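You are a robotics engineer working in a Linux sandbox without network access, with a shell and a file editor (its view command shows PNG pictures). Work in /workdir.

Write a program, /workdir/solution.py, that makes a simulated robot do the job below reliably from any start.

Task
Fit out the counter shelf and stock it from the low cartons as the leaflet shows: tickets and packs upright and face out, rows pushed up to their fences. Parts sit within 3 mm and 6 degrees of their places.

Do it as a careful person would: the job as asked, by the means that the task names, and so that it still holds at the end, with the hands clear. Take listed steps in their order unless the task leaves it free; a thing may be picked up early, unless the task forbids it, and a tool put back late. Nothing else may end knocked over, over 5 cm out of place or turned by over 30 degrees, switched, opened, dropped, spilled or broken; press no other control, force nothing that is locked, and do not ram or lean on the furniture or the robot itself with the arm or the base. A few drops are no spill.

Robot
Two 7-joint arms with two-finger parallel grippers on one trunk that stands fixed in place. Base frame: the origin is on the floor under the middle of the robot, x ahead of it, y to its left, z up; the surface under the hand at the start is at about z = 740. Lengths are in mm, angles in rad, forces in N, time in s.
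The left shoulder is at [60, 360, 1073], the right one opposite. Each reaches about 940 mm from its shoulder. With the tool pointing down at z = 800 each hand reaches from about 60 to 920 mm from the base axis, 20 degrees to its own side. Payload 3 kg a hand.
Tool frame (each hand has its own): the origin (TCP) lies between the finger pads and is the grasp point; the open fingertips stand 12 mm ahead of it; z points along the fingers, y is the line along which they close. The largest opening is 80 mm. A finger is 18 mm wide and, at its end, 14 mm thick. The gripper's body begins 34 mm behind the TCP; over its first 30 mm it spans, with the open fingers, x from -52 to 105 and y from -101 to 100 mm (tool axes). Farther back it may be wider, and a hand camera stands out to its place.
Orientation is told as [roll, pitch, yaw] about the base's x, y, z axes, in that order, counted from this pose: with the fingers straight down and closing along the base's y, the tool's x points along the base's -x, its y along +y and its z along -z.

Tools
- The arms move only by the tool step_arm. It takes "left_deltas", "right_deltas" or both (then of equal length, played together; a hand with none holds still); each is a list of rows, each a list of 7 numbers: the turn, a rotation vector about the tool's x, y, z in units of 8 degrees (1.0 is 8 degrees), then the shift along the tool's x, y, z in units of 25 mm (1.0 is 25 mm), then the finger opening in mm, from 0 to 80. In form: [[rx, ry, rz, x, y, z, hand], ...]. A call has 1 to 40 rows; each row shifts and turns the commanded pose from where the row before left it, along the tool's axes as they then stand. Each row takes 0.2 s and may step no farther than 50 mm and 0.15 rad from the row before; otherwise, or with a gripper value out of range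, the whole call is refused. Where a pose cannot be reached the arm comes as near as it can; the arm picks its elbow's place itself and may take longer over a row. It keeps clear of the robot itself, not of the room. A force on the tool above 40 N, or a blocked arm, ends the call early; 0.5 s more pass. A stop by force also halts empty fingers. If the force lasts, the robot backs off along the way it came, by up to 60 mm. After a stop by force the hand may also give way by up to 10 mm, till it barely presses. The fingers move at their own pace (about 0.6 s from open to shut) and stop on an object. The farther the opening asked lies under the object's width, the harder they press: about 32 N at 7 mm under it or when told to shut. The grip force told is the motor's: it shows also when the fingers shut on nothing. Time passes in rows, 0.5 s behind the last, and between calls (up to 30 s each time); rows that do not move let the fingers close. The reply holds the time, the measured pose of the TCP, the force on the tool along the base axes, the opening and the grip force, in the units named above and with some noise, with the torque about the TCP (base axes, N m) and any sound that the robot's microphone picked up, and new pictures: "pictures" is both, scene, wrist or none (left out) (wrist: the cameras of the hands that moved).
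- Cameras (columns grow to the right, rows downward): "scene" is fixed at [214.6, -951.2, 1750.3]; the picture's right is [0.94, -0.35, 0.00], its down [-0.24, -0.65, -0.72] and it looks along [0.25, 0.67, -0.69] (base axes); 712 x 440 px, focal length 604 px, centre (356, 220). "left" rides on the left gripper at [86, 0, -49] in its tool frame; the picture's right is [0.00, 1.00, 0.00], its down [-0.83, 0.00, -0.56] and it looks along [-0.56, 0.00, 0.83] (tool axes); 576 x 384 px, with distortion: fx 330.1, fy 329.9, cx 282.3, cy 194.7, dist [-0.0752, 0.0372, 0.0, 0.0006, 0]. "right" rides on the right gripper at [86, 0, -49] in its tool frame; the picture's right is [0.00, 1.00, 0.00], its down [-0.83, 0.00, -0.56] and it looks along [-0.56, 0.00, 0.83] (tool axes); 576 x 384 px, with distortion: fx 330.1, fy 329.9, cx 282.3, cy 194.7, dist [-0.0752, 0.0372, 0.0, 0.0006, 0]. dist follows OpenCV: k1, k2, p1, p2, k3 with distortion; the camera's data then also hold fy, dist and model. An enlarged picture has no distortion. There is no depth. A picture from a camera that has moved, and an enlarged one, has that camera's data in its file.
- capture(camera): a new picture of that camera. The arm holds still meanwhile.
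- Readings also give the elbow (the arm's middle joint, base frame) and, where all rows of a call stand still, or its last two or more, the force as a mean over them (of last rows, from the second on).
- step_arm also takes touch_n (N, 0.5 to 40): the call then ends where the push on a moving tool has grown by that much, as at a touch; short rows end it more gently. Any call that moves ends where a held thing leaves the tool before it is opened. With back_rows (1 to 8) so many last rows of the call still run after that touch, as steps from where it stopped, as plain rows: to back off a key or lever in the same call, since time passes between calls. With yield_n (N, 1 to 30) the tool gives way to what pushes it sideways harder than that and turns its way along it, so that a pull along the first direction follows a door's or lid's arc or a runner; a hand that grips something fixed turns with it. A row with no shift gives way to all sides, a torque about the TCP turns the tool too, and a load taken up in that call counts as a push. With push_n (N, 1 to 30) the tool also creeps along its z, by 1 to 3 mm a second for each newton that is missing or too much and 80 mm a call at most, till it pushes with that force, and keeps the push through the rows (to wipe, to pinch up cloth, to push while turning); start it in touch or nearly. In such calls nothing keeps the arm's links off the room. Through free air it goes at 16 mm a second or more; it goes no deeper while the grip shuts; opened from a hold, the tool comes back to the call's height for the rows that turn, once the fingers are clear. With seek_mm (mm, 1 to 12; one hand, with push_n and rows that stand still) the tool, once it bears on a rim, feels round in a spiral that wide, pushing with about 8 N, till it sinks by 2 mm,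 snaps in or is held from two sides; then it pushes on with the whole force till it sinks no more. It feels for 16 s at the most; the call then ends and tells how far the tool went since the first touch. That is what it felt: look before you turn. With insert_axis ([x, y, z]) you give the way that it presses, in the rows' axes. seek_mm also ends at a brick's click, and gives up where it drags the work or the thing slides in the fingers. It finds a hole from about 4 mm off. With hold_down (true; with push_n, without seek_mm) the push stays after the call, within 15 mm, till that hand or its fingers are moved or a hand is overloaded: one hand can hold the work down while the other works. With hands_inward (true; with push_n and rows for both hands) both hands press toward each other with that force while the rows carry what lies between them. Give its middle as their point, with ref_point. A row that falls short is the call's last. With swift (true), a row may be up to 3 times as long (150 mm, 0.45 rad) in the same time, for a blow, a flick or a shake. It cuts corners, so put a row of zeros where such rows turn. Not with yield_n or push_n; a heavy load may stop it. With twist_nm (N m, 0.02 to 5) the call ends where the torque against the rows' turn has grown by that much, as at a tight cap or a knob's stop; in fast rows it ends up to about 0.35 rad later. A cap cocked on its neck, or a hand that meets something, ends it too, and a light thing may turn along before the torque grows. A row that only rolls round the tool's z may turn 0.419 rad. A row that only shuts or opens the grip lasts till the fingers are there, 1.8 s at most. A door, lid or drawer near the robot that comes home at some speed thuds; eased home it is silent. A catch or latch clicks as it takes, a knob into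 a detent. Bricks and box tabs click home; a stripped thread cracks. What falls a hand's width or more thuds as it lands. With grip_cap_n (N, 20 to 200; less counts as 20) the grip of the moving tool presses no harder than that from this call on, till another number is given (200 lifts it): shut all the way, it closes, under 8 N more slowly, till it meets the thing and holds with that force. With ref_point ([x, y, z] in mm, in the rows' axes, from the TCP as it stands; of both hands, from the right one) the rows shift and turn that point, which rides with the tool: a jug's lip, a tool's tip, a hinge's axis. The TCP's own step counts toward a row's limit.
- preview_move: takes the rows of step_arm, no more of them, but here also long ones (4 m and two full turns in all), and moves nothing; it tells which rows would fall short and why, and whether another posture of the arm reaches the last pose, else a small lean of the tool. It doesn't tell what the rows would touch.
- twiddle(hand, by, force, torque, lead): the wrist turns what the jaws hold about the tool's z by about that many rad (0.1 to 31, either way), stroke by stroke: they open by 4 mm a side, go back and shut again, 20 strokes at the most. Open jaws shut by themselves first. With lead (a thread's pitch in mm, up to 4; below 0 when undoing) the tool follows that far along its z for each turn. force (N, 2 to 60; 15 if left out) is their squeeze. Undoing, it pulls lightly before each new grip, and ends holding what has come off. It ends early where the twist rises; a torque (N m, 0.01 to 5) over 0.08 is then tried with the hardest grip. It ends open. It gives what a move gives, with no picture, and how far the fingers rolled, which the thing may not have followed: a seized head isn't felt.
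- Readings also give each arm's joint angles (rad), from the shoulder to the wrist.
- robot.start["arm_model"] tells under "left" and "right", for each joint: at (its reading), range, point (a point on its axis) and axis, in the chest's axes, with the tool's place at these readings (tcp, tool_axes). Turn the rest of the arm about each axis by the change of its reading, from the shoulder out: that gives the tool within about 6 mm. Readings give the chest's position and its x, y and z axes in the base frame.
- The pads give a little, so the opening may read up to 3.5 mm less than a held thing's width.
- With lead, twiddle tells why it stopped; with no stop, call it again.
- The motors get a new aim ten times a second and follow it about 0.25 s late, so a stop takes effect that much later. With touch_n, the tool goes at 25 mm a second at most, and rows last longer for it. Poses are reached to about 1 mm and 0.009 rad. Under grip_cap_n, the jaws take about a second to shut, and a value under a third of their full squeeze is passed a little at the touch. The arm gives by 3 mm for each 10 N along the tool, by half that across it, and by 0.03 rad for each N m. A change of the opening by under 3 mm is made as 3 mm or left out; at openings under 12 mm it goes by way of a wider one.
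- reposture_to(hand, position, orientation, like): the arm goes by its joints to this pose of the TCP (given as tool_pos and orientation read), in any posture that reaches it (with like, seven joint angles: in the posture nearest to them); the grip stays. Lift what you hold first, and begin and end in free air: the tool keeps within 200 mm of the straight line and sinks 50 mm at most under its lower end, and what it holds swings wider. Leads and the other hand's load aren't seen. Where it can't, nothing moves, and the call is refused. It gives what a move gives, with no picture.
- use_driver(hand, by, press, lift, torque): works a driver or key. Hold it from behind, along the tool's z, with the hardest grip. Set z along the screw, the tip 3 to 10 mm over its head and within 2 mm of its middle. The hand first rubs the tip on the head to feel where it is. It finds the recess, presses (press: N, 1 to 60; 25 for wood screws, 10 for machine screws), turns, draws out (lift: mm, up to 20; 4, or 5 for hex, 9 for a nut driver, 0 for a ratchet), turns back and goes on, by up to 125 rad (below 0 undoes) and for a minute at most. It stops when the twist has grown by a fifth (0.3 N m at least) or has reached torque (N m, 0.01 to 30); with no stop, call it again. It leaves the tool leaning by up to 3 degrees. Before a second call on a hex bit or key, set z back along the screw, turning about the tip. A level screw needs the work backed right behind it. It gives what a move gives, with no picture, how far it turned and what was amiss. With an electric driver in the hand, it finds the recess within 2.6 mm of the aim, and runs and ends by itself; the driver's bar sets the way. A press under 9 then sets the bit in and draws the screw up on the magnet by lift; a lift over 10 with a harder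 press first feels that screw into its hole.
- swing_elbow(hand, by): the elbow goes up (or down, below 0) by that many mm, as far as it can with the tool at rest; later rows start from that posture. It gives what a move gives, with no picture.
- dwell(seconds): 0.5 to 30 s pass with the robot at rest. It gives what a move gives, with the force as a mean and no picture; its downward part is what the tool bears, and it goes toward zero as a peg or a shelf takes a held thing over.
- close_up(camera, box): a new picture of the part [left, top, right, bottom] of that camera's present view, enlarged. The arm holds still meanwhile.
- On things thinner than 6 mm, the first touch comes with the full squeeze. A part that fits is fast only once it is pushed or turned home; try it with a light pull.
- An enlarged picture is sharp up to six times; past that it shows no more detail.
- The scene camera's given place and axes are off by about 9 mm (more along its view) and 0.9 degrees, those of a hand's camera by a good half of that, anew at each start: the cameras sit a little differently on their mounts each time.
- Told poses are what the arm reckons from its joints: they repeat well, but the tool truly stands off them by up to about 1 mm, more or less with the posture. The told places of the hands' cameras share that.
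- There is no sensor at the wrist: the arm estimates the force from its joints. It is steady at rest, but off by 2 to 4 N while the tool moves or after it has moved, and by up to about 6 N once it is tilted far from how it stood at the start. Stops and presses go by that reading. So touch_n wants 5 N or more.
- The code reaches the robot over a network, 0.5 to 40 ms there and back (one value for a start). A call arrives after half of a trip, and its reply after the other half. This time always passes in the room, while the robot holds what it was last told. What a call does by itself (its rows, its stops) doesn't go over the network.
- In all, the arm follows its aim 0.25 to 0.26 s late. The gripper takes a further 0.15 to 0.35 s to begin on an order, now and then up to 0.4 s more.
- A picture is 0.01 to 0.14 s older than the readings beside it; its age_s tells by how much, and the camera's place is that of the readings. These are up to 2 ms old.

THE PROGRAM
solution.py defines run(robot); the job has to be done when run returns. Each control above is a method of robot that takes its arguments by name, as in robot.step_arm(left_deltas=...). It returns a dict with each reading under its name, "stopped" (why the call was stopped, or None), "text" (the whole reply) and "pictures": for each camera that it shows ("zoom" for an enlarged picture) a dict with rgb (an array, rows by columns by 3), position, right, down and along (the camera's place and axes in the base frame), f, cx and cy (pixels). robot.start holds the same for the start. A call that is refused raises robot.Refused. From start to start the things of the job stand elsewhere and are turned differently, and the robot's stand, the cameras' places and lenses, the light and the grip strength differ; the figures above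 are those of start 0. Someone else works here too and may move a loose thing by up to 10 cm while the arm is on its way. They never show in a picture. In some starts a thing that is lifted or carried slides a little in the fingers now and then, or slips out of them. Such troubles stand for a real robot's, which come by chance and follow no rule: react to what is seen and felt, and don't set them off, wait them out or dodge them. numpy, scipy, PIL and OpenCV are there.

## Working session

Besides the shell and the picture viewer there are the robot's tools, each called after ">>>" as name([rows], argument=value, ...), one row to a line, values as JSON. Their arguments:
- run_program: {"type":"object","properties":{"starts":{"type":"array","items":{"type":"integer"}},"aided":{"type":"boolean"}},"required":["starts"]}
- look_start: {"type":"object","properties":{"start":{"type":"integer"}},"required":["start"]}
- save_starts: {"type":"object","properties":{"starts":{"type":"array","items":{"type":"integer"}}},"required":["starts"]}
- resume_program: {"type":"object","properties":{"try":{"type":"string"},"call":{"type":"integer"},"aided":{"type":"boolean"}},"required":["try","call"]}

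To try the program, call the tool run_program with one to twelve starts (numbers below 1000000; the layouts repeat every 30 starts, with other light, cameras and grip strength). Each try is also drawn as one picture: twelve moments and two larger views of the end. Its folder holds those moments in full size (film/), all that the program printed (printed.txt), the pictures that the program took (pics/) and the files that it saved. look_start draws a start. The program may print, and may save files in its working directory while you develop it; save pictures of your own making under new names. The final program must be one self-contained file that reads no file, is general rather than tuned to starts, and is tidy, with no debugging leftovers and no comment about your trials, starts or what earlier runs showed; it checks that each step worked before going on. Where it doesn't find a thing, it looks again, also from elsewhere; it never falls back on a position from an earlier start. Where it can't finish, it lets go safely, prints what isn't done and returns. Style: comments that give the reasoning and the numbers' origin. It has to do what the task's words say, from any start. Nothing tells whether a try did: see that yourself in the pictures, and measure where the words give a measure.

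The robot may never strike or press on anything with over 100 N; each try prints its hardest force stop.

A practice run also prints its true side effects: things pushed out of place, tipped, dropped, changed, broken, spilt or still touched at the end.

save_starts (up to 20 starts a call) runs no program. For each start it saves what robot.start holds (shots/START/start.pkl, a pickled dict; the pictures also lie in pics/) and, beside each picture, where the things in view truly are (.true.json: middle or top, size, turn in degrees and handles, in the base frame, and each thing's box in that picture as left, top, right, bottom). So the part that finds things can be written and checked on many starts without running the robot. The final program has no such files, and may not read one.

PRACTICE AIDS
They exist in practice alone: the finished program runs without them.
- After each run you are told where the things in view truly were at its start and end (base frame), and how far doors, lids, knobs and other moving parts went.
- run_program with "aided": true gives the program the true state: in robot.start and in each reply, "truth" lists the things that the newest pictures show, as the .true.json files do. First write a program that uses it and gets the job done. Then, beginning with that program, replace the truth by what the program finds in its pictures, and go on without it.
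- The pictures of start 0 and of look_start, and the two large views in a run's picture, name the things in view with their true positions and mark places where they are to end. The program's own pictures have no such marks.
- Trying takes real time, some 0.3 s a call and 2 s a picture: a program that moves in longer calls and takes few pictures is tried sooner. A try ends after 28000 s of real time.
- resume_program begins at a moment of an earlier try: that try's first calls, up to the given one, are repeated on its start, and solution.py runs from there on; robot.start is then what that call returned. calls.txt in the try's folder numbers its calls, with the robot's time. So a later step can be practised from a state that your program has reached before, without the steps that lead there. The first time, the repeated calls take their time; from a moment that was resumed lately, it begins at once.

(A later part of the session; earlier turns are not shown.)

```bash
cd /workdir && cat src/10_base.py && cat src/20_shelf.py
```

```text
from collections import namedtuple

import cv2
import numpy as np
from scipy.ndimage import gaussian_filter, gaussian_filter1d, map_coordinates
from scipy.optimize import least_squares, minimize
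from scipy.spatial.transform import Rotation

# ---------------------------------------------------------------- geometry

UP = np.array([0.0, 0.0, 1.0])


class Frame:
    """A rigid placement: an origin, and a matrix whose columns are its axes."""

    def __init__(self, origin=(0, 0, 0), axes=None):
        self.origin = np.array(origin, float)
        self.axes = np.eye(3) if axes is None else np.array(axes, float)

    @staticmethod
    def at(x=0.0, y=0.0, z=0.0, yaw=0.0, pitch=0.0, roll=0.0):
        return Frame((x, y, z), Rotation.from_euler("xyz", [roll, pitch, yaw]).as_matrix())

    @staticmethod
    def twist(six):
        """From a shift and a rotation vector."""
        return Frame(six[:3], Rotation.from_rotvec(six[3:]).as_matrix())

    def __matmul__(self, other):
        return Frame(self(other.origin), self.axes @ other.axes)

    def __call__(self, points):
        return np.asarray(points, float) @ self.axes.T + self.origin

    def inverse(self):
        return Frame(-self.origin @ self.axes, self.axes.T)

    def shifted(self, by):
        return Frame(self.origin + by, self.axes)

    def at_height(self, z):
        return Frame([*self.origin[:2], z], self.axes)

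    @property
    def yaw(self):
        return np.arctan2(self.axes[1, 0], self.axes[0, 0])


def wrap(angle, period=2 * np.pi):
    return (angle + period / 2) % period - period / 2


def unit(vectors):
    return vectors / (np.linalg.norm(vectors, axis=-1, keepdims=True) + 1e-12)


def hidden(eye, points, boxes):
    """Which points lie behind one of the boxes (frame, half sizes), seen from the eye."""
    behind = np.zeros(len(points), bool)
    for frame, half in boxes:
        into = frame.inverse()
        start = into(eye)
        way = into(points) - start + 1e-9
        a, b = (-np.array(half) - start) / way, (np.array(half) - start) / way
        enter, leave = np.minimum(a, b).max(1), np.maximum(a, b).min(1)
        behind |= (enter < leave) & (enter < 1) & (leave > 0)
    return behind


class Trouble(Exception):
    """A step did not work out; the text says how."""


class Astray(Trouble):
    """A thing has left the hand or its place, and lies somewhere near this point."""

    def __init__(self, text, near):
        super().__init__(text)
        self.near = near


# ---------------------------------------------------------------- the robot

FINGERS_DOWN = Frame(axes=np.diag([-1.0, 1.0, -1.0]))   # the tool at roll = pitch = yaw = 0
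CAMERA_LEAN = 0.5975                                     # of the hand camera, toward the fingers
CAMERA = Frame([86, 0, -49], np.transpose([[0, 1, 0],
                                           [-np.cos(CAMERA_LEAN), 0, -np.sin(CAMERA_LEAN)],
                                           [-np.sin(CAMERA_LEAN), 0, np.cos(CAMERA_LEAN)]]))
ROW_MM, ROW_RAD, MAX_ROWS = 45.0, 0.14, 40               # a little under step_arm's limits
WRIST_BACK, WRIST_ASIDE = 207.0, 88.0                    # the wrist's middle, from the TCP
WRIST_SPAN = (222.0, 712.0)                              # from the shoulder, inside the elbow's stops
NEAR, REACH = 312.0, 795.0                               # the same for the TCP with the fingers down
ELBOW_UP = (0.0, -0.4, 0.0, 2.6, 0.0, 0.9, -0.8)
TRUNK_X = 290.0                                          # the wrist stays this far ahead of the trunk
CLEAR_Z = 900.0                                          # an empty hand passes over everything


def hand(x, y, z, yaw=0.0, pitch=0.0, roll=0.0):
    """A tool pose, with its angles counted as the robot tells them."""
    return Frame.at(x, y, z, yaw, pitch, roll) @ FINGERS_DOWN


class Picture:
    """A hand camera's picture. Its pose is the told one, corrected by the arm's mount."""

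    def __init__(self, data, arm):
        self.arm, self.width = arm, arm.width
        self.rgb = np.asarray(data["rgb"], np.float32)
        self.grey = self.rgb.mean(2)
        axes = np.transpose([data["right"], data["down"], data["along"]])
        self.told = Frame(data["position"], Rotation.from_matrix(axes).as_matrix())
        self.tool = self.told @ CAMERA.inverse()
        self.focal = np.array([data["f"], data.get("fy", data["f"])])
        self.centre = np.array([data["cx"], data["cy"]]) - 0.5   # told from the pixel's corner
        self.dist = data.get("dist", np.zeros(5))
        self.size = np.array(self.grey.shape[::-1])

    @property
    def eye(self):
        return self.told(self.arm.mount[:3])

    def project(self, points, mount=None):
        """Pixels of points; those outside the lens's field land far off the picture."""
        camera = self.told @ Frame.twist(self.arm.mount if mount is None else mount)
        q = camera.inverse()(points)
        depth = np.maximum(q[..., 2], 1e-3)
        x, y = np.clip(q[..., 0] / depth, -3, 3), np.clip(q[..., 1] / depth, -3, 3)
        k1, k2, p1, p2, k3 = self.dist
        r = np.minimum(x * x + y * y, 2.0)
        bent = np.stack([x * k + 2 * p1 * x * y + p2 * (r + 2 * x * x),
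                         y * k + 2 * p2 * x * y + p1 * (r + 2 * y * y)], -1)
        return self.centre + self.focal * bent

    def inside(self, pixels, margin=0):
        return np.all((pixels >= margin) & (pixels <= self.size - 1 - margin), -1)

    def fingers(self):
        """Boxes round this hand's own fingers, which hide what is behind them."""
        return [(self.tool @ Frame([0, side * (self.width / 2 + 16), -12]), (15, 20, 28))
                for side in (-1, 1)]

    def sample(self, image, points):
        """The image's values at a grid of points in the room, and which of them are in view."""
        pixels = self.project(points).astype(np.float32)
        values = cv2.remap(image, pixels[..., 0], pixels[..., 1], cv2.INTER_LINEAR,
                           borderMode=cv2.BORDER_REPLICATE)
        return values, self.inside(pixels)


class Arm:
    """One arm, moved to poses in the base frame."""

    def __init__(self, robot, name):
        self.robot, self.name = robot, name
        self.side = 1 if name == "left" else -1
        self.shoulder = np.array([60.0, self.side * 360.0, 1073.0])
        self.reply = robot.start
        self.opening = 80.0
        self.mount = np.zeros(6)     # how the camera sits off its told pose
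        self.shelf = None            # the shelf's frame as this arm reckons it
        self.load = None             # what the fingers hold
        self.bias = Frame()
        self.picture(robot.start["pictures"][name])

    def read(self, what):
        return np.array(self.reply[f"{self.name}_{what}"], float)

    @property
    def width(self):
        return float(self.read("grip_width"))

    @property
    def force(self):
        return self.read("contact_force")

    @property
    def told(self):
        return hand(*self.read("tool_pos"), *self.read("orientation")[::-1])

    @property
    def pose(self):
        return Frame(self.told.origin + self.bias.origin, self.bias.axes @ self.told.axes)

    def picture(self, data):
        # The tool's readings stand off the camera's by a steady millimetre or so. Everything is
        # measured by camera, so the readings are brought into line with it.
        picture = Picture(data, self)
        self.bias = Frame(picture.tool.origin - self.told.origin, picture.tool.axes @ self.told.axes.T)
        return picture

    def look(self):
        """A picture after a short rest, since pictures are a little older than their pose."""
        self.step([[0.0] * 6], pictures="wrist")
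        return self.picture(self.reply["pictures"][self.name])

    def step(self, rows, **options):
        """Plays rows at the present opening; returns why they were stopped, or None."""
        rows = [[float(v) for v in row] + [float(self.opening)] for row in rows]
        for first in range(0, len(rows), MAX_ROWS):
            deltas = {f"{self.name}_deltas": rows[first:first + MAX_ROWS]}
            self.reply = self.robot.step_arm(**deltas, **options)
            self.check_load()
            if self.reply["stopped"] or "out of reach" in self.reply["text"]:
                break
        return self.reply["stopped"]

    def check_load(self):
        load = self.load
        if load and ("left the tool" in str(self.reply["stopped"]) or self.width < 0.6 * load.width):
            self.load = None
            raise Astray("it slipped out of the fingers", (self.pose @ load.grip.inverse()).origin)

    def angles(self, pose):
        """Roll, pitch and yaw; the yaw is cut where the wrist's joint has its stop."""
        roll, pitch, yaw = Rotation.from_matrix((pose @ FINGERS_DOWN).axes).as_euler("xyz")
        middle = -self.side * 1.0
        return np.array([roll, pitch, middle + wrap(yaw - middle)])

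    def between(self, start, goal, pace=ROW_MM):
        """Poses along the straight line from start to goal, a row apart."""
        angles = self.angles(start)
        shift, turn = goal.origin - start.origin, self.angles(goal) - angles
        count = int(max(np.linalg.norm(shift) / pace, np.abs(turn).sum() / ROW_RAD)) + 1
        return [hand(*(start.origin + share * shift), *(angles + share * turn)[::-1])
                for share in np.arange(1, count + 1) / count]

    def feel(self, *poses, pace=ROW_MM, **options):
        """Moves through the poses, pace mm a row at most; returns whether something stopped it."""
        rows, last = [], self.pose
        for goal in poses:
            for pose in self.between(last, goal, pace):
                step, last = last.inverse() @ pose, pose
                rows.append([*Rotation.from_matrix(step.axes).as_rotvec(degrees=True) / 8,
                             *step.origin / 25])
        stopped = bool(self.step(rows, **options))
        if not stopped and np.linalg.norm(self.pose.origin - last.origin) > 10:
            raise Trouble(f"the {self.name} arm does not reach {last.origin.round()}")
        return stopped

    def move(self, *poses, pace=ROW_MM):
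        """Moves through free air."""
        if self.feel(*poses, pace=pace):
            raise Trouble(f"the {self.name} arm was stopped: {self.reply['stopped']}")

    def stretch(self, place):
        """How far out from the shoulder a place lies."""
        return np.linalg.norm((place.origin - self.shoulder)[:2])

    def reaches(self, pose):
        """Whether the hand can work in this pose and above it."""
        return NEAR < self.stretch(pose) < REACH and self.excess(pose) <= 0

    def excess(self, pose, margin=0.0):
        """By how much the wrist would be too far from the shoulder, or (below 0) too near."""
        offset = pose([0, 0, -WRIST_BACK]) - self.shoulder
        x, y, z = offset @ pose.axes
        span = np.hypot(z, np.hypot(x, y) - WRIST_ASIDE)
        return span - np.clip(span, WRIST_SPAN[0] + margin, WRIST_SPAN[1] - margin)

    def awkwardness(self, pose):
        """Roughly how many mm a pose is out of bounds: by the arm's reach, by bringing the wrist
        near the trunk, or by the wrist's stop."""
        twist = abs(self.angles(pose)[2] + self.side * 1.0)
        return (abs(self.excess(pose, 12)) + max(0, TRUNK_X - pose([0, 0, -WRIST_BACK])[0])
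                + 200 * max(0, twist - 2.8))

    def within_reach(self, pose):
        """The pose, moved level to or from the shoulder as far as the arm needs."""
        outward = unit((pose([0, 0, -WRIST_BACK]) - self.shoulder) * [1, 1, 0])
        for _ in range(4):
            pose = pose.shifted(-self.excess(pose) * outward)
        return pose

    def way_to(self, goal, height=CLEAR_Z):
        """The poses of a way that leads up, across at a safe height, and down."""
        up, over = (pose.at_height(max(pose.origin[2], height)) for pose in (self.pose, goal))
        return [*map(self.within_reach, [up, *self.between(up, over)]), goal]

    def take_posture(self, joints):
        """Keeps the tool's pose, with the arm as near to these joint angles as it can be."""
        try:
            self.reply = self.robot.reposture_to(
                hand=self.name, position=self.read("tool_pos").tolist(),
                orientation=self.read("orientation").tolist(), like=list(joints))
        except self.robot.Refused:
            pass

    def look_down(self, eye, yaw=0.0):
        """A picture straight down from this point, or from as near to it as the arm comes. The
        hand has to lean for that; it leans whichever way keeps the wrist within reach."""
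        tilted = [hand(0, 0, 0, yaw - self.side * quarter * np.pi / 2, CAMERA_LEAN) for quarter in (1, 0, 2, -1)]
        goal = self.within_reach(min((pose.shifted(eye - pose(CAMERA(self.mount[:3]))) for pose in tilted),
                                     key=self.awkwardness))
        step = self.pose.inverse() @ goal
        near = np.linalg.norm(step.origin) < 70 and step.axes[0, 0] > 0.98
        self.opening = 80.0
        self.move(*([goal] if near else self.way_to(goal)))
        return self.look()

    def grip(self, opening, **options):
        self.opening = opening
        self.step([[0.0] * 6] * 2, **options)


# ---------------------------------------------------------------- the shelf
# Its frame: the origin is the middle of the deck's front edge, x runs to the back wall and y
# to the left. The sizes are those of the shelf itself, triangulated from hand camera pictures.

BENCH_Z = 740.0
DECK_Z = 768.0
DECK_DEPTH, SHELF_HALF = 150.0, 213.0
GROOVES, GROOVE_HALF = (204.0, 56.0, -56.0, -204.0), 2.6
LANES = (130.0, 0.0, -130.0)
RAIL = (-8.2, -4.3)                       # the pale front rail; the fences go in just behind it
HOLDER_X, HOLDER_Z = -27.3, -3.0          # middle of a ticket holder's mouth
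HOLDER_OUTER, HOLDER_INNER = (5.15, 43.85), (2.1, 40.8)
WALL_HEIGHT = 58.0
PLAN_MM = 2.0                             # size of a pixel in views from above


def shelf_edges():
    """Points along the shelf's sharp top edges, the way from bright to dark at each, and
    whether the wall under that edge is pale, so that it can be mistaken for the top."""
    points, normals, pale = [], [], []

    def rectangle(x0, x1, y0, y1, z, is_pale, sign=1, sides=4):
        for a, b, normal in [((x0, y0), (x0, y1), (-1, 0)), ((x1, y0), (x1, y1), (1, 0)),
                             ((x0, y0), (x1, y0), (0, -1)), ((x0, y1), (x1, y1), (0, 1))][:sides]:
            if a[0] == b[0] == DECK_DEPTH:      # in the back wall's shade
                continue
            count = max(1, int(np.hypot(*np.subtract(a, b)) / 4))
            for point in np.linspace(a, b, count + 2)[1:-1]:
                points.append([*point, z])
                normals.append([sign * normal[0], sign * normal[1], 0])
                pale.append(is_pale)

    for left, right, lane in zip(GROOVES, GROOVES[1:], LANES):
        span = (right + GROOVE_HALF, left - GROOVE_HALF)
        rectangle(0, DECK_DEPTH, *span, 0, False)
        rectangle(*RAIL, *span, 0, True, sides=2)
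        for (dx, dy), sign in ((HOLDER_OUTER, 1), (HOLDER_INNER, -1)):
            rectangle(HOLDER_X - dx, HOLDER_X + dx, lane - dy, lane + dy, HOLDER_Z, True, sign)
    return np.array(points), np.array(normals, float), np.array(pale)


EDGE_POINTS, EDGE_NORMALS, EDGE_PALE = shelf_edges()


def shelf_shade(x, y):
    """The bare shelf's rough brightness from above."""
    shade = np.where((x > -34) & (x < DECK_DEPTH + 6) & (abs(y) < SHELF_HALF), 0.25, 0.5)
    shade[(x > RAIL[1]) & (x < DECK_DEPTH + 6) & (abs(y) < GROOVES[0] + GROOVE_HALF)] = 0.05
    for left, right in zip(GROOVES, GROOVES[1:]):
        shade[(x > 0) & (x < DECK_DEPTH) & (y > right + GROOVE_HALF) & (y < left - GROOVE_HALF)] = 0.33
    shade[(x > RAIL[0]) & (x < RAIL[1]) & (abs(y) < SHELF_HALF)] = 0.75
    for lane in LANES:
        for (dx, dy), value in ((HOLDER_OUTER, 0.75), (HOLDER_INNER, 0.15)):
            shade[(abs(x - HOLDER_X) < dx) & (abs(y - lane) < dy)] = value
    return shade.astype(np.float32)


def grid(xs, ys, z=0.0):
    x, y = np.meshgrid(xs, ys, indexing="ij")
    return np.stack([x, y, np.full(x.shape, z)], -1)


def band_pass(image):
    return cv2.GaussianBlur(image, (0, 0), 0.8) - cv2.GaussianBlur(image, (0, 0), 3)


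def match_shelf(picture, guess, reach, yaws, scales):
    """Slides the shelf's pattern over the picture, laid flat at the deck's height round the
    guess. The scale is searched too, because the camera may sit off along its view.
    Returns the correlation, points of the shelf and the pixels where they are seen."""
    xs = np.arange(-90 - reach, 210 + reach, PLAN_MM)
    ys = np.arange(-260 - reach, 260 + reach, PLAN_MM)
    plan, seen = picture.sample(picture.grey, guess(grid(xs, ys)))
    seen = cv2.erode(seen.astype(np.float32), np.ones((9, 9)))
    plan = np.tanh(band_pass(plan) / 12) * seen
    fine = grid(np.arange(-90.5, 209, 1.0), np.arange(-260.5, 259, 1.0))
    best = (-1.0,)
    for yaw in yaws:
        for scale in scales:
            local = Frame.at(yaw=-yaw)(fine) / scale
            pattern = band_pass(cv2.resize(shelf_shade(local[..., 0], local[..., 1]), None,
                                           fx=1 / PLAN_MM, fy=1 / PLAN_MM,
                                           interpolation=cv2.INTER_AREA))
            pattern /= np.linalg.norm(pattern)
            _, score, _, (j, i) = cv2.minMaxLoc(cv2.matchTemplate(plan, pattern, cv2.TM_CCORR))
            if score > best[0]:
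                best = (score, i, j, yaw, scale, pattern)
    score, i, j, yaw, scale, pattern = best
    window = np.s_[i:i + pattern.shape[0], j:j + pattern.shape[1]]
    score /= np.linalg.norm(plan[window]) * np.linalg.norm(pattern * seen[window]) + 1e-9
    found = guess @ Frame.at(i * PLAN_MM - reach, j * PLAN_MM - reach, 0, yaw)
    points = grid(np.linspace(-30, 140, 6), np.linspace(-200, 200, 11)).reshape(-1, 3)
    pixels = picture.project(found(points * scale))
    keep = picture.inside(pixels)
    return score, points[keep], pixels[keep]


def edge_profiles(picture, image, points, along, outward, reach):
    """The image's slope across modelled edges, reach pixels to either side. Returns the edges'
    pixels, their outward normals in the picture, the offsets and the slopes at them."""
    pixels = picture.project(points)
    tangent = unit(picture.project(points + 0.5 * along) - pixels)
    normal = tangent[:, ::-1] * [-1, 1]
    normal *= np.sign(np.sum((picture.project(points + 0.5 * outward) - pixels) * normal, 1))[:, None]
    offsets = np.arange(-reach - 3, reach + 3.01, 0.25)
    where = (pixels[:, None, None] + normal[:, None, None] * offsets[:, None, None]
             + tangent[:, None, None] * np.array([-1.0, 0, 1])[:, None])
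    profile = map_coordinates(image, [where[..., 1], where[..., 0]], order=1, mode="nearest")
    slope = 4 * gaussian_filter1d(profile.mean(2), 3, axis=1, order=1)
    within = abs(offsets) <= reach
    return pixels, normal, offsets[within], slope[:, within]


def peaks(offsets, values):
    """Each row's highest value and its place between the samples; 0 if it lies at an end."""
    rows, top = np.arange(len(values)), values.argmax(1)
    k = np.clip(top, 1, len(offsets) - 2)
    a, b, c = values[rows, k - 1], values[rows, k], values[rows, k + 1]
    between = np.clip(0.5 * (a - c) / np.minimum(a - 2 * b + c, -1e-9), -1, 1)
    return offsets[k] + between * (offsets[1] - offsets[0]), np.where(top == k, b, 0)


def trace_shelf(picture, shelf, reach, boxes=()):
    """Finds the shelf's edges near where they are expected: (points, pixels, normals)."""
    points, outward = shelf(EDGE_POINTS), EDGE_NORMALS @ shelf.axes.T
    pixels, normal, offsets, slope = edge_profiles(
        picture, picture.grey, points, np.cross(outward, UP), outward, reach)
    offset, strength = peaks(offsets, -slope)
    # A pale wall that shows only a few pixels wide would blur into the top and shift its edge.
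    facing = np.sum((picture.eye - points) * outward, 1) > 0
    wall = abs(np.sum((picture.project(points - 8 * UP) - pixels) * normal, 1))
    good = (picture.inside(pixels, 6) & (strength > 3) & ~(EDGE_PALE & facing & (wall < 5))
            & ~hidden(picture.eye, points, [*picture.fingers(), *boxes]))
    return EDGE_POINTS[good], (pixels + normal * offset[:, None])[good], normal[good]


def tempered(misses, scale):
    """Residuals whose squares give Cauchy's loss, so that false edges count for little."""
    return np.sign(misses) * np.sqrt(np.log1p((misses / scale) ** 2))


MOUNT_SPREAD = np.array([4, 4, 9, 0.008, 0.008, 0.008])   # the stated play of a camera's mount


def fit_mount(arm, misses):
    """Fits the arm's camera mount and its shelf frame so that misses(mount, shelf, bleed)
    vanish. Bleed is how many pixels bright faces spread into dark ones."""
    def residuals(x):
        return np.concatenate([misses(x[:6], Frame.at(*x[6:10]), x[10]), x[:6] / MOUNT_SPREAD,
                               [(x[8] - DECK_Z) / 0.5, (x[10] - 0.2) / 0.2]])

    start = [*arm.mount, *arm.shelf.origin, arm.shelf.yaw, 0.2]
    x = least_squares(residuals, start, x_scale=[*MOUNT_SPREAD, 4, 4, 4, 0.01, 1]).x
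    arm.mount, arm.shelf, arm.bleed = x[:6], Frame.at(*x[6:10]), x[10]


def fit_matches(arm, matches):
    fit_mount(arm, lambda mount, shelf, _: np.concatenate(
        [(picture.project(shelf(points), mount) - pixels).ravel() / 6
         for picture, points, pixels in matches]))


def fit_edges(arm, pictures):
    """Refines mount and shelf on the edges; returns the worst picture's median miss (pixels)."""
    for reach in (5, 3, 2):
        traces = [(picture, *trace_shelf(picture, arm.shelf, reach)) for picture in pictures]

        def misses(mount, shelf, bleed):
            return [np.sum((picture.project(shelf(points), mount) - pixels) * normals, 1) + bleed
                    for picture, points, pixels, normals in traces]

        fit_mount(arm, lambda *x: 0.4 * tempered(np.concatenate(misses(*x)), 0.2 * reach))
    return max(np.median(abs(miss)) if len(miss) > 40 else np.inf
               for miss in misses(arm.mount, arm.shelf, arm.bleed))


def shelf_in(picture, boxes):
    """The shelf's frame as one close picture shows it. This takes out what the arm's reckoning
    is off by in its present posture."""
    arm, shelf = picture.arm, picture.arm.shelf
    spread = np.array([0.8, 0.8, 0.5, 0.002])
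    pivot = Frame(picture.tool.origin)

    def moved(x):
        return pivot @ Frame.at(*x) @ pivot.inverse() @ arm.shelf

    for reach in (5, 2):
        points, pixels, normals = trace_shelf(picture, shelf, reach, boxes)

        def residuals(x):
            miss = np.sum((picture.project(moved(x)(points)) - pixels) * normals, 1) + arm.bleed
            return np.concatenate([0.6 * tempered(miss, 0.25 * reach), x / spread])

        shelf = moved(least_squares(residuals, np.zeros(4), x_scale=spread).x)
    return shelf


def calibrate(arm):
    """Finds the bare shelf, and from views of it at several turns of the wrist finds how the
    hand's camera sits: an error of the mount turns with the hand, the shelf does not."""
    side = arm.side
    for x, y in ((430, 200), (520, 120), (340, 260)):
        arm.move(hand(x, 40 + side * y, 1130, pitch=0.2))
        picture = arm.look()
        arm.shelf = Frame.at(x + 100, 40, DECK_Z)
        score, *match = match_shelf(picture, arm.shelf, 260, np.radians(np.arange(-12, 13, 1.5)),
                                    np.arange(0.955, 1.05, 0.015))
        if score > 0.35:
            break
    else:
        raise Trouble("the shelf was not found")
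    matches = [(picture, *match)]
    fit_matches(arm, matches)
    for view in (hand(0, side * 150, 910, side * 1.1), hand(50, side * 100, 900),
                 hand(-10, side * 110, 910, pitch=0.45), hand(10, side * 60, 880, -side * 1.57)):
        arm.move(arm.shelf.at_height(0) @ view)
        picture = arm.look()
        score, *match = match_shelf(picture, arm.shelf, 30, np.radians([-1.5, -0.75, 0, 0.75, 1.5]),
                                    np.arange(0.955, 1.05, 0.015))
        if score > 0.25:
            matches.append((picture, *match))
            fit_matches(arm, matches)
    if len(matches) < 4 or fit_edges(arm, [match[0] for match in matches]) > 0.6:
        raise Trouble(f"the {arm.name} camera could not be calibrated on the shelf")
```

```bash
cd /workdir && cat src/30_things.py && cat src/40_handling.py
```

```text
# ---------------------------------------------------------------- the loose things
# A thing's frame: the origin is the middle of its top and y runs along it. Its face is toward
# -x, so that it faces out when it is turned like the shelf.

RACK_Z, CARTON_Z = 746.0, 744.0           # the floors that the things stand on at first
PACK_ROUNDING = 7.0                       # radius of a pack's long edges
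PATTERN_MM = 0.5
HALF_TURN = Frame.at(yaw=np.pi)


def bar(half_length, half_width, y=0.0, point=0.0):
    """The outline of a bar along y, with ends that are pointed by so much."""
    half = np.array([[-half_width, half_length], [0, half_length + point], [half_width, half_length]])
    return np.vstack([half, -half]) + [0, y]


def oval(half_length, half_width, y):
    turn = np.linspace(0, 2 * np.pi, 24, endpoint=False)
    return np.transpose([half_width * np.cos(turn), y + half_length * np.sin(turn)])


class Kind:
    """A kind of thing: its size, and the patches (colour, outline) that it shows from above."""

    def __init__(self, name, length, thickness, height, *patches, lettered=False):
        self.name, self.length, self.thickness, self.height = name, length, thickness, height
        self.is_pack, self.lettered = thickness > 10, lettered
        self.end = patches[0][1][:, 1].max()
        self.colours = [colour for colour, _ in patches]
        self.blur = 1.6 if self.is_pack else 1.0
        half = np.ceil(np.array([thickness, length]) / 2 + 6)
        self.grid = grid(*(np.arange(-h, h + 0.1, PATTERN_MM) for h in half))
        self.kernels = np.dstack([self.kernel(outline + half) for _, outline in patches]) / len(patches)

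    def box(self, frame, margin=2.0):
        """The box (frame of its middle, half sizes) round a thing of this kind."""
        return (frame @ Frame([0, 0, -self.height / 2]),
                np.array([self.thickness, self.length, self.height]) / 2 + margin)

    def kernel(self, outline):
        """Weights that answer 1 to a patch of this outline and 0 to an even ground. The ends count
        as much as the long sides, since they alone tell where a thin plate is along its slot."""
        fine = np.zeros(np.multiply(self.grid.shape[:2], 5), np.float32)
        cv2.fillPoly(fine, [np.int32(np.round(outline[:, ::-1] * 5 / PATTERN_MM + 2))], 1.0)
        mask = cv2.resize(fine, None, fx=0.2, fy=0.2, interpolation=cv2.INTER_AREA)
        bends = [gaussian_filter(mask, self.blur / PATTERN_MM, order) for order in ((2, 0), (0, 2))]
        return sum(bend / np.sum(bend * mask) for bend in bends) / 2


# The colours and outlines are as a hand camera sees them from 155 mm straight above. Rounded
# things look a little smaller from there than they are.
WHITE = (225, 225, 230)
DIVIDER = Kind("divider", 149, 4, 56, ((76, 88, 165), bar(69.3, 2)))
LONG_FENCE = Kind("long fence", 142, 3, 43, (WHITE, bar(71, 1.5)))
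SHORT_FENCE = Kind("short fence", 106, 3, 43, (WHITE, bar(53, 1.5)))
BLUE_TICKET = Kind("blue ticket", 80, 3, 51, ((84, 113, 180), bar(40, 1.5)))
YELLOW_TICKET = Kind("yellow ticket", 80, 3, 51, ((238, 214, 108), bar(40, 1.5)))
PURPLE_TICKET = Kind("purple ticket", 80, 3, 51, ((128, 103, 172), bar(40, 1.5)))
TRAVEL = Kind("travel pack", 130, 36, 64, ((37, 47, 147), bar(40, 14.5, point=18)),
              ((175, 192, 225), oval(9, 6, 29.2)))
POCKET = Kind("pocket pack", 100, 34, 66, ((39, 42, 106), bar(27, 14, point=15)),
              ((212, 195, 95), oval(7.5, 6.5, 24.3)), ((228, 228, 220), oval(8, 7, 0)),
              ((165, 190, 230), oval(7.5, 6.5, -23.8)))
LAVENDER = Kind("lavender pack", 136, 30, 86, ((150, 120, 215), bar(45, 12, point=13)),
                ((220, 210, 240), bar(19.3, 2.8, -19.8)), lettered=True)
PACKS = (TRAVEL, POCKET, LAVENDER)
TICKETS = (BLUE_TICKET, YELLOW_TICKET, PURPLE_TICKET)
KINDS = (DIVIDER, LONG_FENCE, SHORT_FENCE, *TICKETS, *PACKS)


def likeness(rgb, colour):
    """From 0 to 1. Hue counts for more than brightness, which changes with the light. An
    overexposed camera pales a colour, so that look of it counts too."""
    misses = []
    for shade in (np.float32(colour), np.minimum(1.6 * np.float32(colour), 255)):
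        off = np.log(rgb + 8) - np.log(shade + 8)
        hue = np.sum((off - off.mean(-1, keepdims=True)) ** 2, -1)
        brighter = np.log(rgb + 8).mean(-1) - np.log(np.float32(colour) + 8).mean()
        misses.append(hue / 0.3 ** 2 + (np.minimum(brighter, 0) / 0.9) ** 2
                      + (np.maximum(brighter, 0) / 1.6) ** 2)
    return 1 / (1 + np.where(rgb.max(-1) > 245, np.minimum(*misses), misses[0])) ** 2


def lettering(picture, frame):
    """How much the brightness varies along the right half of a top. Letters make it vary; a
    streak of glare, which is just as white, does not."""
    band = picture.sample(picture.grey, frame(grid(np.arange(-2, 2.1), np.arange(-38, -2, 0.5))))[0]
    return np.mean(abs(gaussian_filter1d(band.mean(0), 1, order=1)))


def ends_show(picture, kind, frame):
    """Whether the colour changes at both ends of a plate, which tells it from a longer one."""
    ys = kind.end * np.array([1, 1, -1, -1]) + [-2, 2, 2, -2]
    shades = np.log(picture.sample(picture.rgb, frame(grid([-0.5, 0, 0.5], ys)))[0].mean(0) + 8)
    return np.linalg.norm(shades[::2] - shades[1::2], axis=1).min() > 0.2


def sightings(picture, kind, guess, reach, turn, count=1):
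    """The best matches (score, frame) of a kind's top in a picture taken from above, within
    reach (along x and y) and turn of the guess, and at its height."""
    maps = np.dstack([likeness(picture.rgb, colour) for colour in kind.colours])
    mm = kind.blur
    half = int(kind.length / 2 / mm) + 8
    xs, ys = (mm * np.arange(-int(r / mm) - half, int(r / mm) + half + 1) for r in reach)
    plan = picture.sample(maps, guess(grid(xs, ys)))[0]
    yaws = np.linspace(-turn, turn, 2 * int(turn * kind.length / (4 * mm)) + 3)
    if kind.is_pack:
        yaws = np.concatenate([yaws, yaws + np.pi])
    square = grid(*[mm * np.arange(-half, half + 1)] * 2)
    scores = []
    for yaw in yaws:
        where = np.float32((Frame.at(yaw=-yaw)(square) - kind.grid[0, 0]) / PATTERN_MM)
        turned = cv2.remap(kind.kernels, where[..., 1], where[..., 0], cv2.INTER_LINEAR)
        scores.append(cv2.matchTemplate(plan, turned, cv2.TM_CCORR))
    best, which = np.max(scores, 0), np.argmax(scores, 0)

    def refined(start):
        def placed(x):
            return start @ Frame.at(x[0], x[1], 0, x[2] / 50)

        fit = minimize(lambda x: -np.vdot(picture.sample(maps, placed(x)(kind.grid))[0], kind.kernels),
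                       np.zeros(3), method="Nelder-Mead",
                       options=dict(initial_simplex=0.7 * np.eye(4, 3), xatol=0.03, fatol=1))
        return -fit.fun, placed(fit.x)

    found = []
    for _ in range(count):
        i, j = np.unravel_index(best.argmax(), best.shape)
        score, frame = refined(guess @ Frame.at(xs[i + half], ys[j + half], 0, yaws[which[i, j]]))
        if kind.lettered and lettering(picture, frame @ HALF_TURN) > lettering(picture, frame):
            score, frame = refined(frame @ HALF_TURN)
        found.append((score, frame))
        di, dj = int((kind.thickness / 2 + 14) / mm), int(0.6 * kind.length / mm)
        best[max(i - di, 0):i + di, max(j - dj, 0):j + dj] = -1
    return sorted(found, key=lambda sighting: -sighting[0])


def genuine(picture, kind, score, frame):
    """Whether a sighting is of this kind, and not of one that looks somewhat like it."""
    if not kind.is_pack:
        return score > 0.24 and ends_show(picture, kind, frame)
    return score > 0.18 and all(
        score > sightings(picture, other, frame.shifted(UP * (other.height - kind.height)),
                          (12, 16), 0.1)[0][0]
        for other in PACKS if other is not kind)



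# ---------------------------------------------------------------- taking and setting down

SEAT_DEPTH = 12.0          # every slot's floor lies this far under the deck
FINGER_GAP = 16.5          # a finger's thickness, and room to open a little
SAG = 15.0                 # a thing may have slid down this far and still be held
VIEW_HEIGHT = 155.0        # the longest thing just fills a picture from here
CARRY_PACE = 25.0          # mm a row

# What a hand holds: the tool's pose in the thing's frame, the opening, and where it came from.
Load = namedtuple("Load", "kind grip width home")


def grip_on(arm, kind, along=0.0):
    """The tool's pose in the frame of a thing that it holds by its faces, with the camera to the
    arm's own side. A pack is taken high, so that the gripper clears the taller packs beside it."""
    depth = 14 if not kind.is_pack else 8 if kind is LAVENDER else 6
    return hand(0, arm.side * along, -depth, -arm.side * np.pi / 2)


def leaning(kind, angle):
    """A pack's frame, in its upright one, once it has rolled back by this angle on the rounded
    edge of its foot."""
    centre = np.array([kind.thickness / 2 - PACK_ROUNDING, 0, PACK_ROUNDING - kind.height])
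    return Frame(centre + [PACK_ROUNDING * angle, 0, 0]) @ Frame.at(pitch=angle) @ Frame(-centre)


def inspect(arm, kind, frame, reach=(22, 40)):
    """An upright thing's frame, measured from straight above, where an error in its height does
    not shift it. None if no such thing stands within reach of the frame."""
    for _ in range(4):
        picture = arm.look_down(frame.origin + VIEW_HEIGHT * UP, wrap(frame.yaw, np.pi))
        score, seen = sightings(picture, kind, frame, reach, 0.15)[0]
        log('see', kind.name, arm.robot.n, round(score, 2), seen.origin, round(np.degrees(seen.yaw), 1), true_of(arm, kind, seen))
        off, frame = abs((frame.inverse() @ seen).origin), seen
        if off[0] < kind.thickness / 6 + 2 and off[1] < 8:
            break
    return frame if score > 0.35 * kind.is_pack and genuine(picture, kind, score, frame) else None


def gauge(arm, kind, place):
    """How far a plate's top stands beside its place, and how far above it. The first shows from
    straight above; the second by how much the top shifts when it is seen from one side."""
    across, slopes = [], []
    for aside in (0, 60 * np.sign(place.axes[:, 0] @ (arm.shoulder + [550, 0, 0] - place.origin))):
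        picture = arm.look_down(place([aside, 0, VIEW_HEIGHT]), wrap(place.yaw, np.pi))
        guess = place @ Frame([across[0] if across else 0, 0, 0])
        score, seen = sightings(picture, kind, guess, (7, 1), 0.03)[0]
        log('placed', arm.robot.n, round(score, 2), (place.inverse() @ seen).origin, true_of(arm, kind, seen))
        if score < 0.12:
            raise Astray("it does not stand in its slot", place.origin)
        across.append((place.inverse() @ seen).origin[0])
        eye = place.inverse()(picture.eye)
        slopes.append((across[-1] - eye[0]) / eye[2])
    high = (across[1] - across[0]) / (slopes[1] - slopes[0])
    log('GAUGE', kind.name, round(across[0] - high * slopes[0], 1), round(high, 1))
    return across[0], high


def take(arm, kind, frame, grip):
    """Grips an upright thing by its faces and eases it off its floor."""
    grasp = frame @ grip
    arm.opening = kind.thickness + (7 if kind.is_pack else 9)
    arm.move(*arm.way_to(grasp.at_height(frame.origin[2] + 55), frame.origin[2] + 55))
    arm.feel(grasp, touch_n=8)
    short = arm.pose.origin - grasp.origin
    if np.linalg.norm(short) > 4:
        raise Trouble("the fingers did not get round it")
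    arm.grip(0, grip_cap_n=20 if kind.is_pack else 200)
    if abs(arm.width - kind.thickness) > 2:
        raise Trouble("the fingers did not close on it")
    arm.load = Load(kind, grip.shifted(short[2] * UP), arm.width, frame)
    arm.move(arm.pose.shifted(15 * UP), pace=5)


def carry(arm, place):
    """Lifts the load clear of everything that stands, and takes it across to above the place."""
    kind, grip = arm.load.kind, arm.load.grip
    tallest = DECK_Z + (kind.height if kind.is_pack else DIVIDER.height - SEAT_DEPTH)
    up, *across, _ = arm.way_to(place @ grip, tallest + SAG + kind.height + grip.origin[2])
    arm.move(up, pace=CARRY_PACE)
    arm.move(*across, pace=CARRY_PACE)


def lower(arm, place, *via):
    """Lowers the load till it bears on something; returns how far above its place that is."""
    goal = place @ arm.load.grip
    near = min(SAG, arm.pose.origin[2] - goal.origin[2] + 3)
    if not arm.feel(*(goal.shifted(shift) for shift in via), goal.shifted(near * UP), touch_n=7):
        arm.feel(goal.shifted(-4 * UP), pace=2, touch_n=5.5)
    log('touch', arm.pose.origin - goal.origin)
    return arm.pose.origin[2] - goal.origin[2]


def let_go(arm, *via):
    """Opens no wider than needed, so as to touch no neighbour, and rises clear."""
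    arm.load = None
    arm.grip(min(80, max(12, arm.width + 3.2)))
    arm.move(*via, [arm.pose, *via][-1].at_height(arm.pose.origin[2] + 42), pace=7)


def stand(arm, place, room, slack=0.0):
    """Sets the pack down, coming in from a little behind so as not to graze what is in front.
    If the row in front stands back by some slack, the pack's foot first shoves it up."""
    behind = place.shifted([slack, 0, 0])
    carry(arm, behind.shifted([room, 0, 0]))
    sag = lower(arm, behind, [room, 0, SAG + 8])
    if sag > SAG + 3:
        raise Trouble("something is in the way where it is to stand")
    if slack:
        skim = place.shifted((sag + 3) * UP) @ arm.load.grip
        arm.feel(arm.pose.shifted(3 * UP), skim.shifted([-1.5, 0, 0]), pace=2, touch_n=8)
        lower(arm, place)
    if place.axes[0, 2] < 0.1:
        return let_go(arm)
    # Once the front finger is above the row, the rear one tips the leaning pack forward.
    above = (place @ arm.load.grip).shifted(max(15, sag) * UP)
    let_go(arm, *(above.shifted([-ahead, 0, ahead / 4]) for ahead in (0, 2, 4, 6)))


def slot_in(arm, place):
    """Lowers the plate into its slot. If it bears early it has met the rim, or it has slid in the
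    fingers and is home already; feeling round for the slot settles both."""
    goal = place @ arm.load.grip
    for attempt in range(2):
        aside = (arm.pose.origin - goal.origin) * [attempt, attempt, 0]
        start = arm.pose.origin[2] - goal.origin[2] + 3 * attempt
        if lower(arm, place.shifted(aside), start * UP) < 3:
            break
        held = arm.step([[0.0] * 6] * 3, push_n=8, seek_mm=3)
        high = arm.pose.origin[2] - goal.origin[2]
        log('SEEK', arm.pose.origin - goal.origin, held)
        if not held:    # then its press stays in the commanded pose, at 0.4 mm a newton
            arm.feel(arm.pose.shifted(0.4 * arm.force))
        if high < 3:
            break
    else:
        if not held or high > SAG + 3:
            raise Trouble("it did not go into its slot")
    let_go(arm)


def nudge(arm, kind, place, lean):
    """Pushes a leaning plate's top slowly to its place with one finger, and no farther, or it
    would tip over to the other side. The tips stay above the lower plates beside it."""
    arm.opening = kind.thickness + 9
    start = place @ grip_on(arm, kind).at_height(7).shifted([lean, 0, 0])
    way = -place.axes[:, 0] * (lean + np.sign(lean) * 4.5)
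    arm.move(*arm.way_to(start.shifted(15 * UP), place.origin[2] + 50))
    if not arm.feel(start, pace=6, touch_n=8):
        arm.feel(start.shifted(way), pace=1.2, touch_n=8)
    arm.move(start.shifted(0.7 * way + 2 * UP), start.shifted(0.7 * way + 25 * UP), pace=6)


def put_back(arm):
    """Returns the load to where it was taken from."""
    carry(arm, arm.load.home)
    lower(arm, arm.load.home)
    let_go(arm)
```

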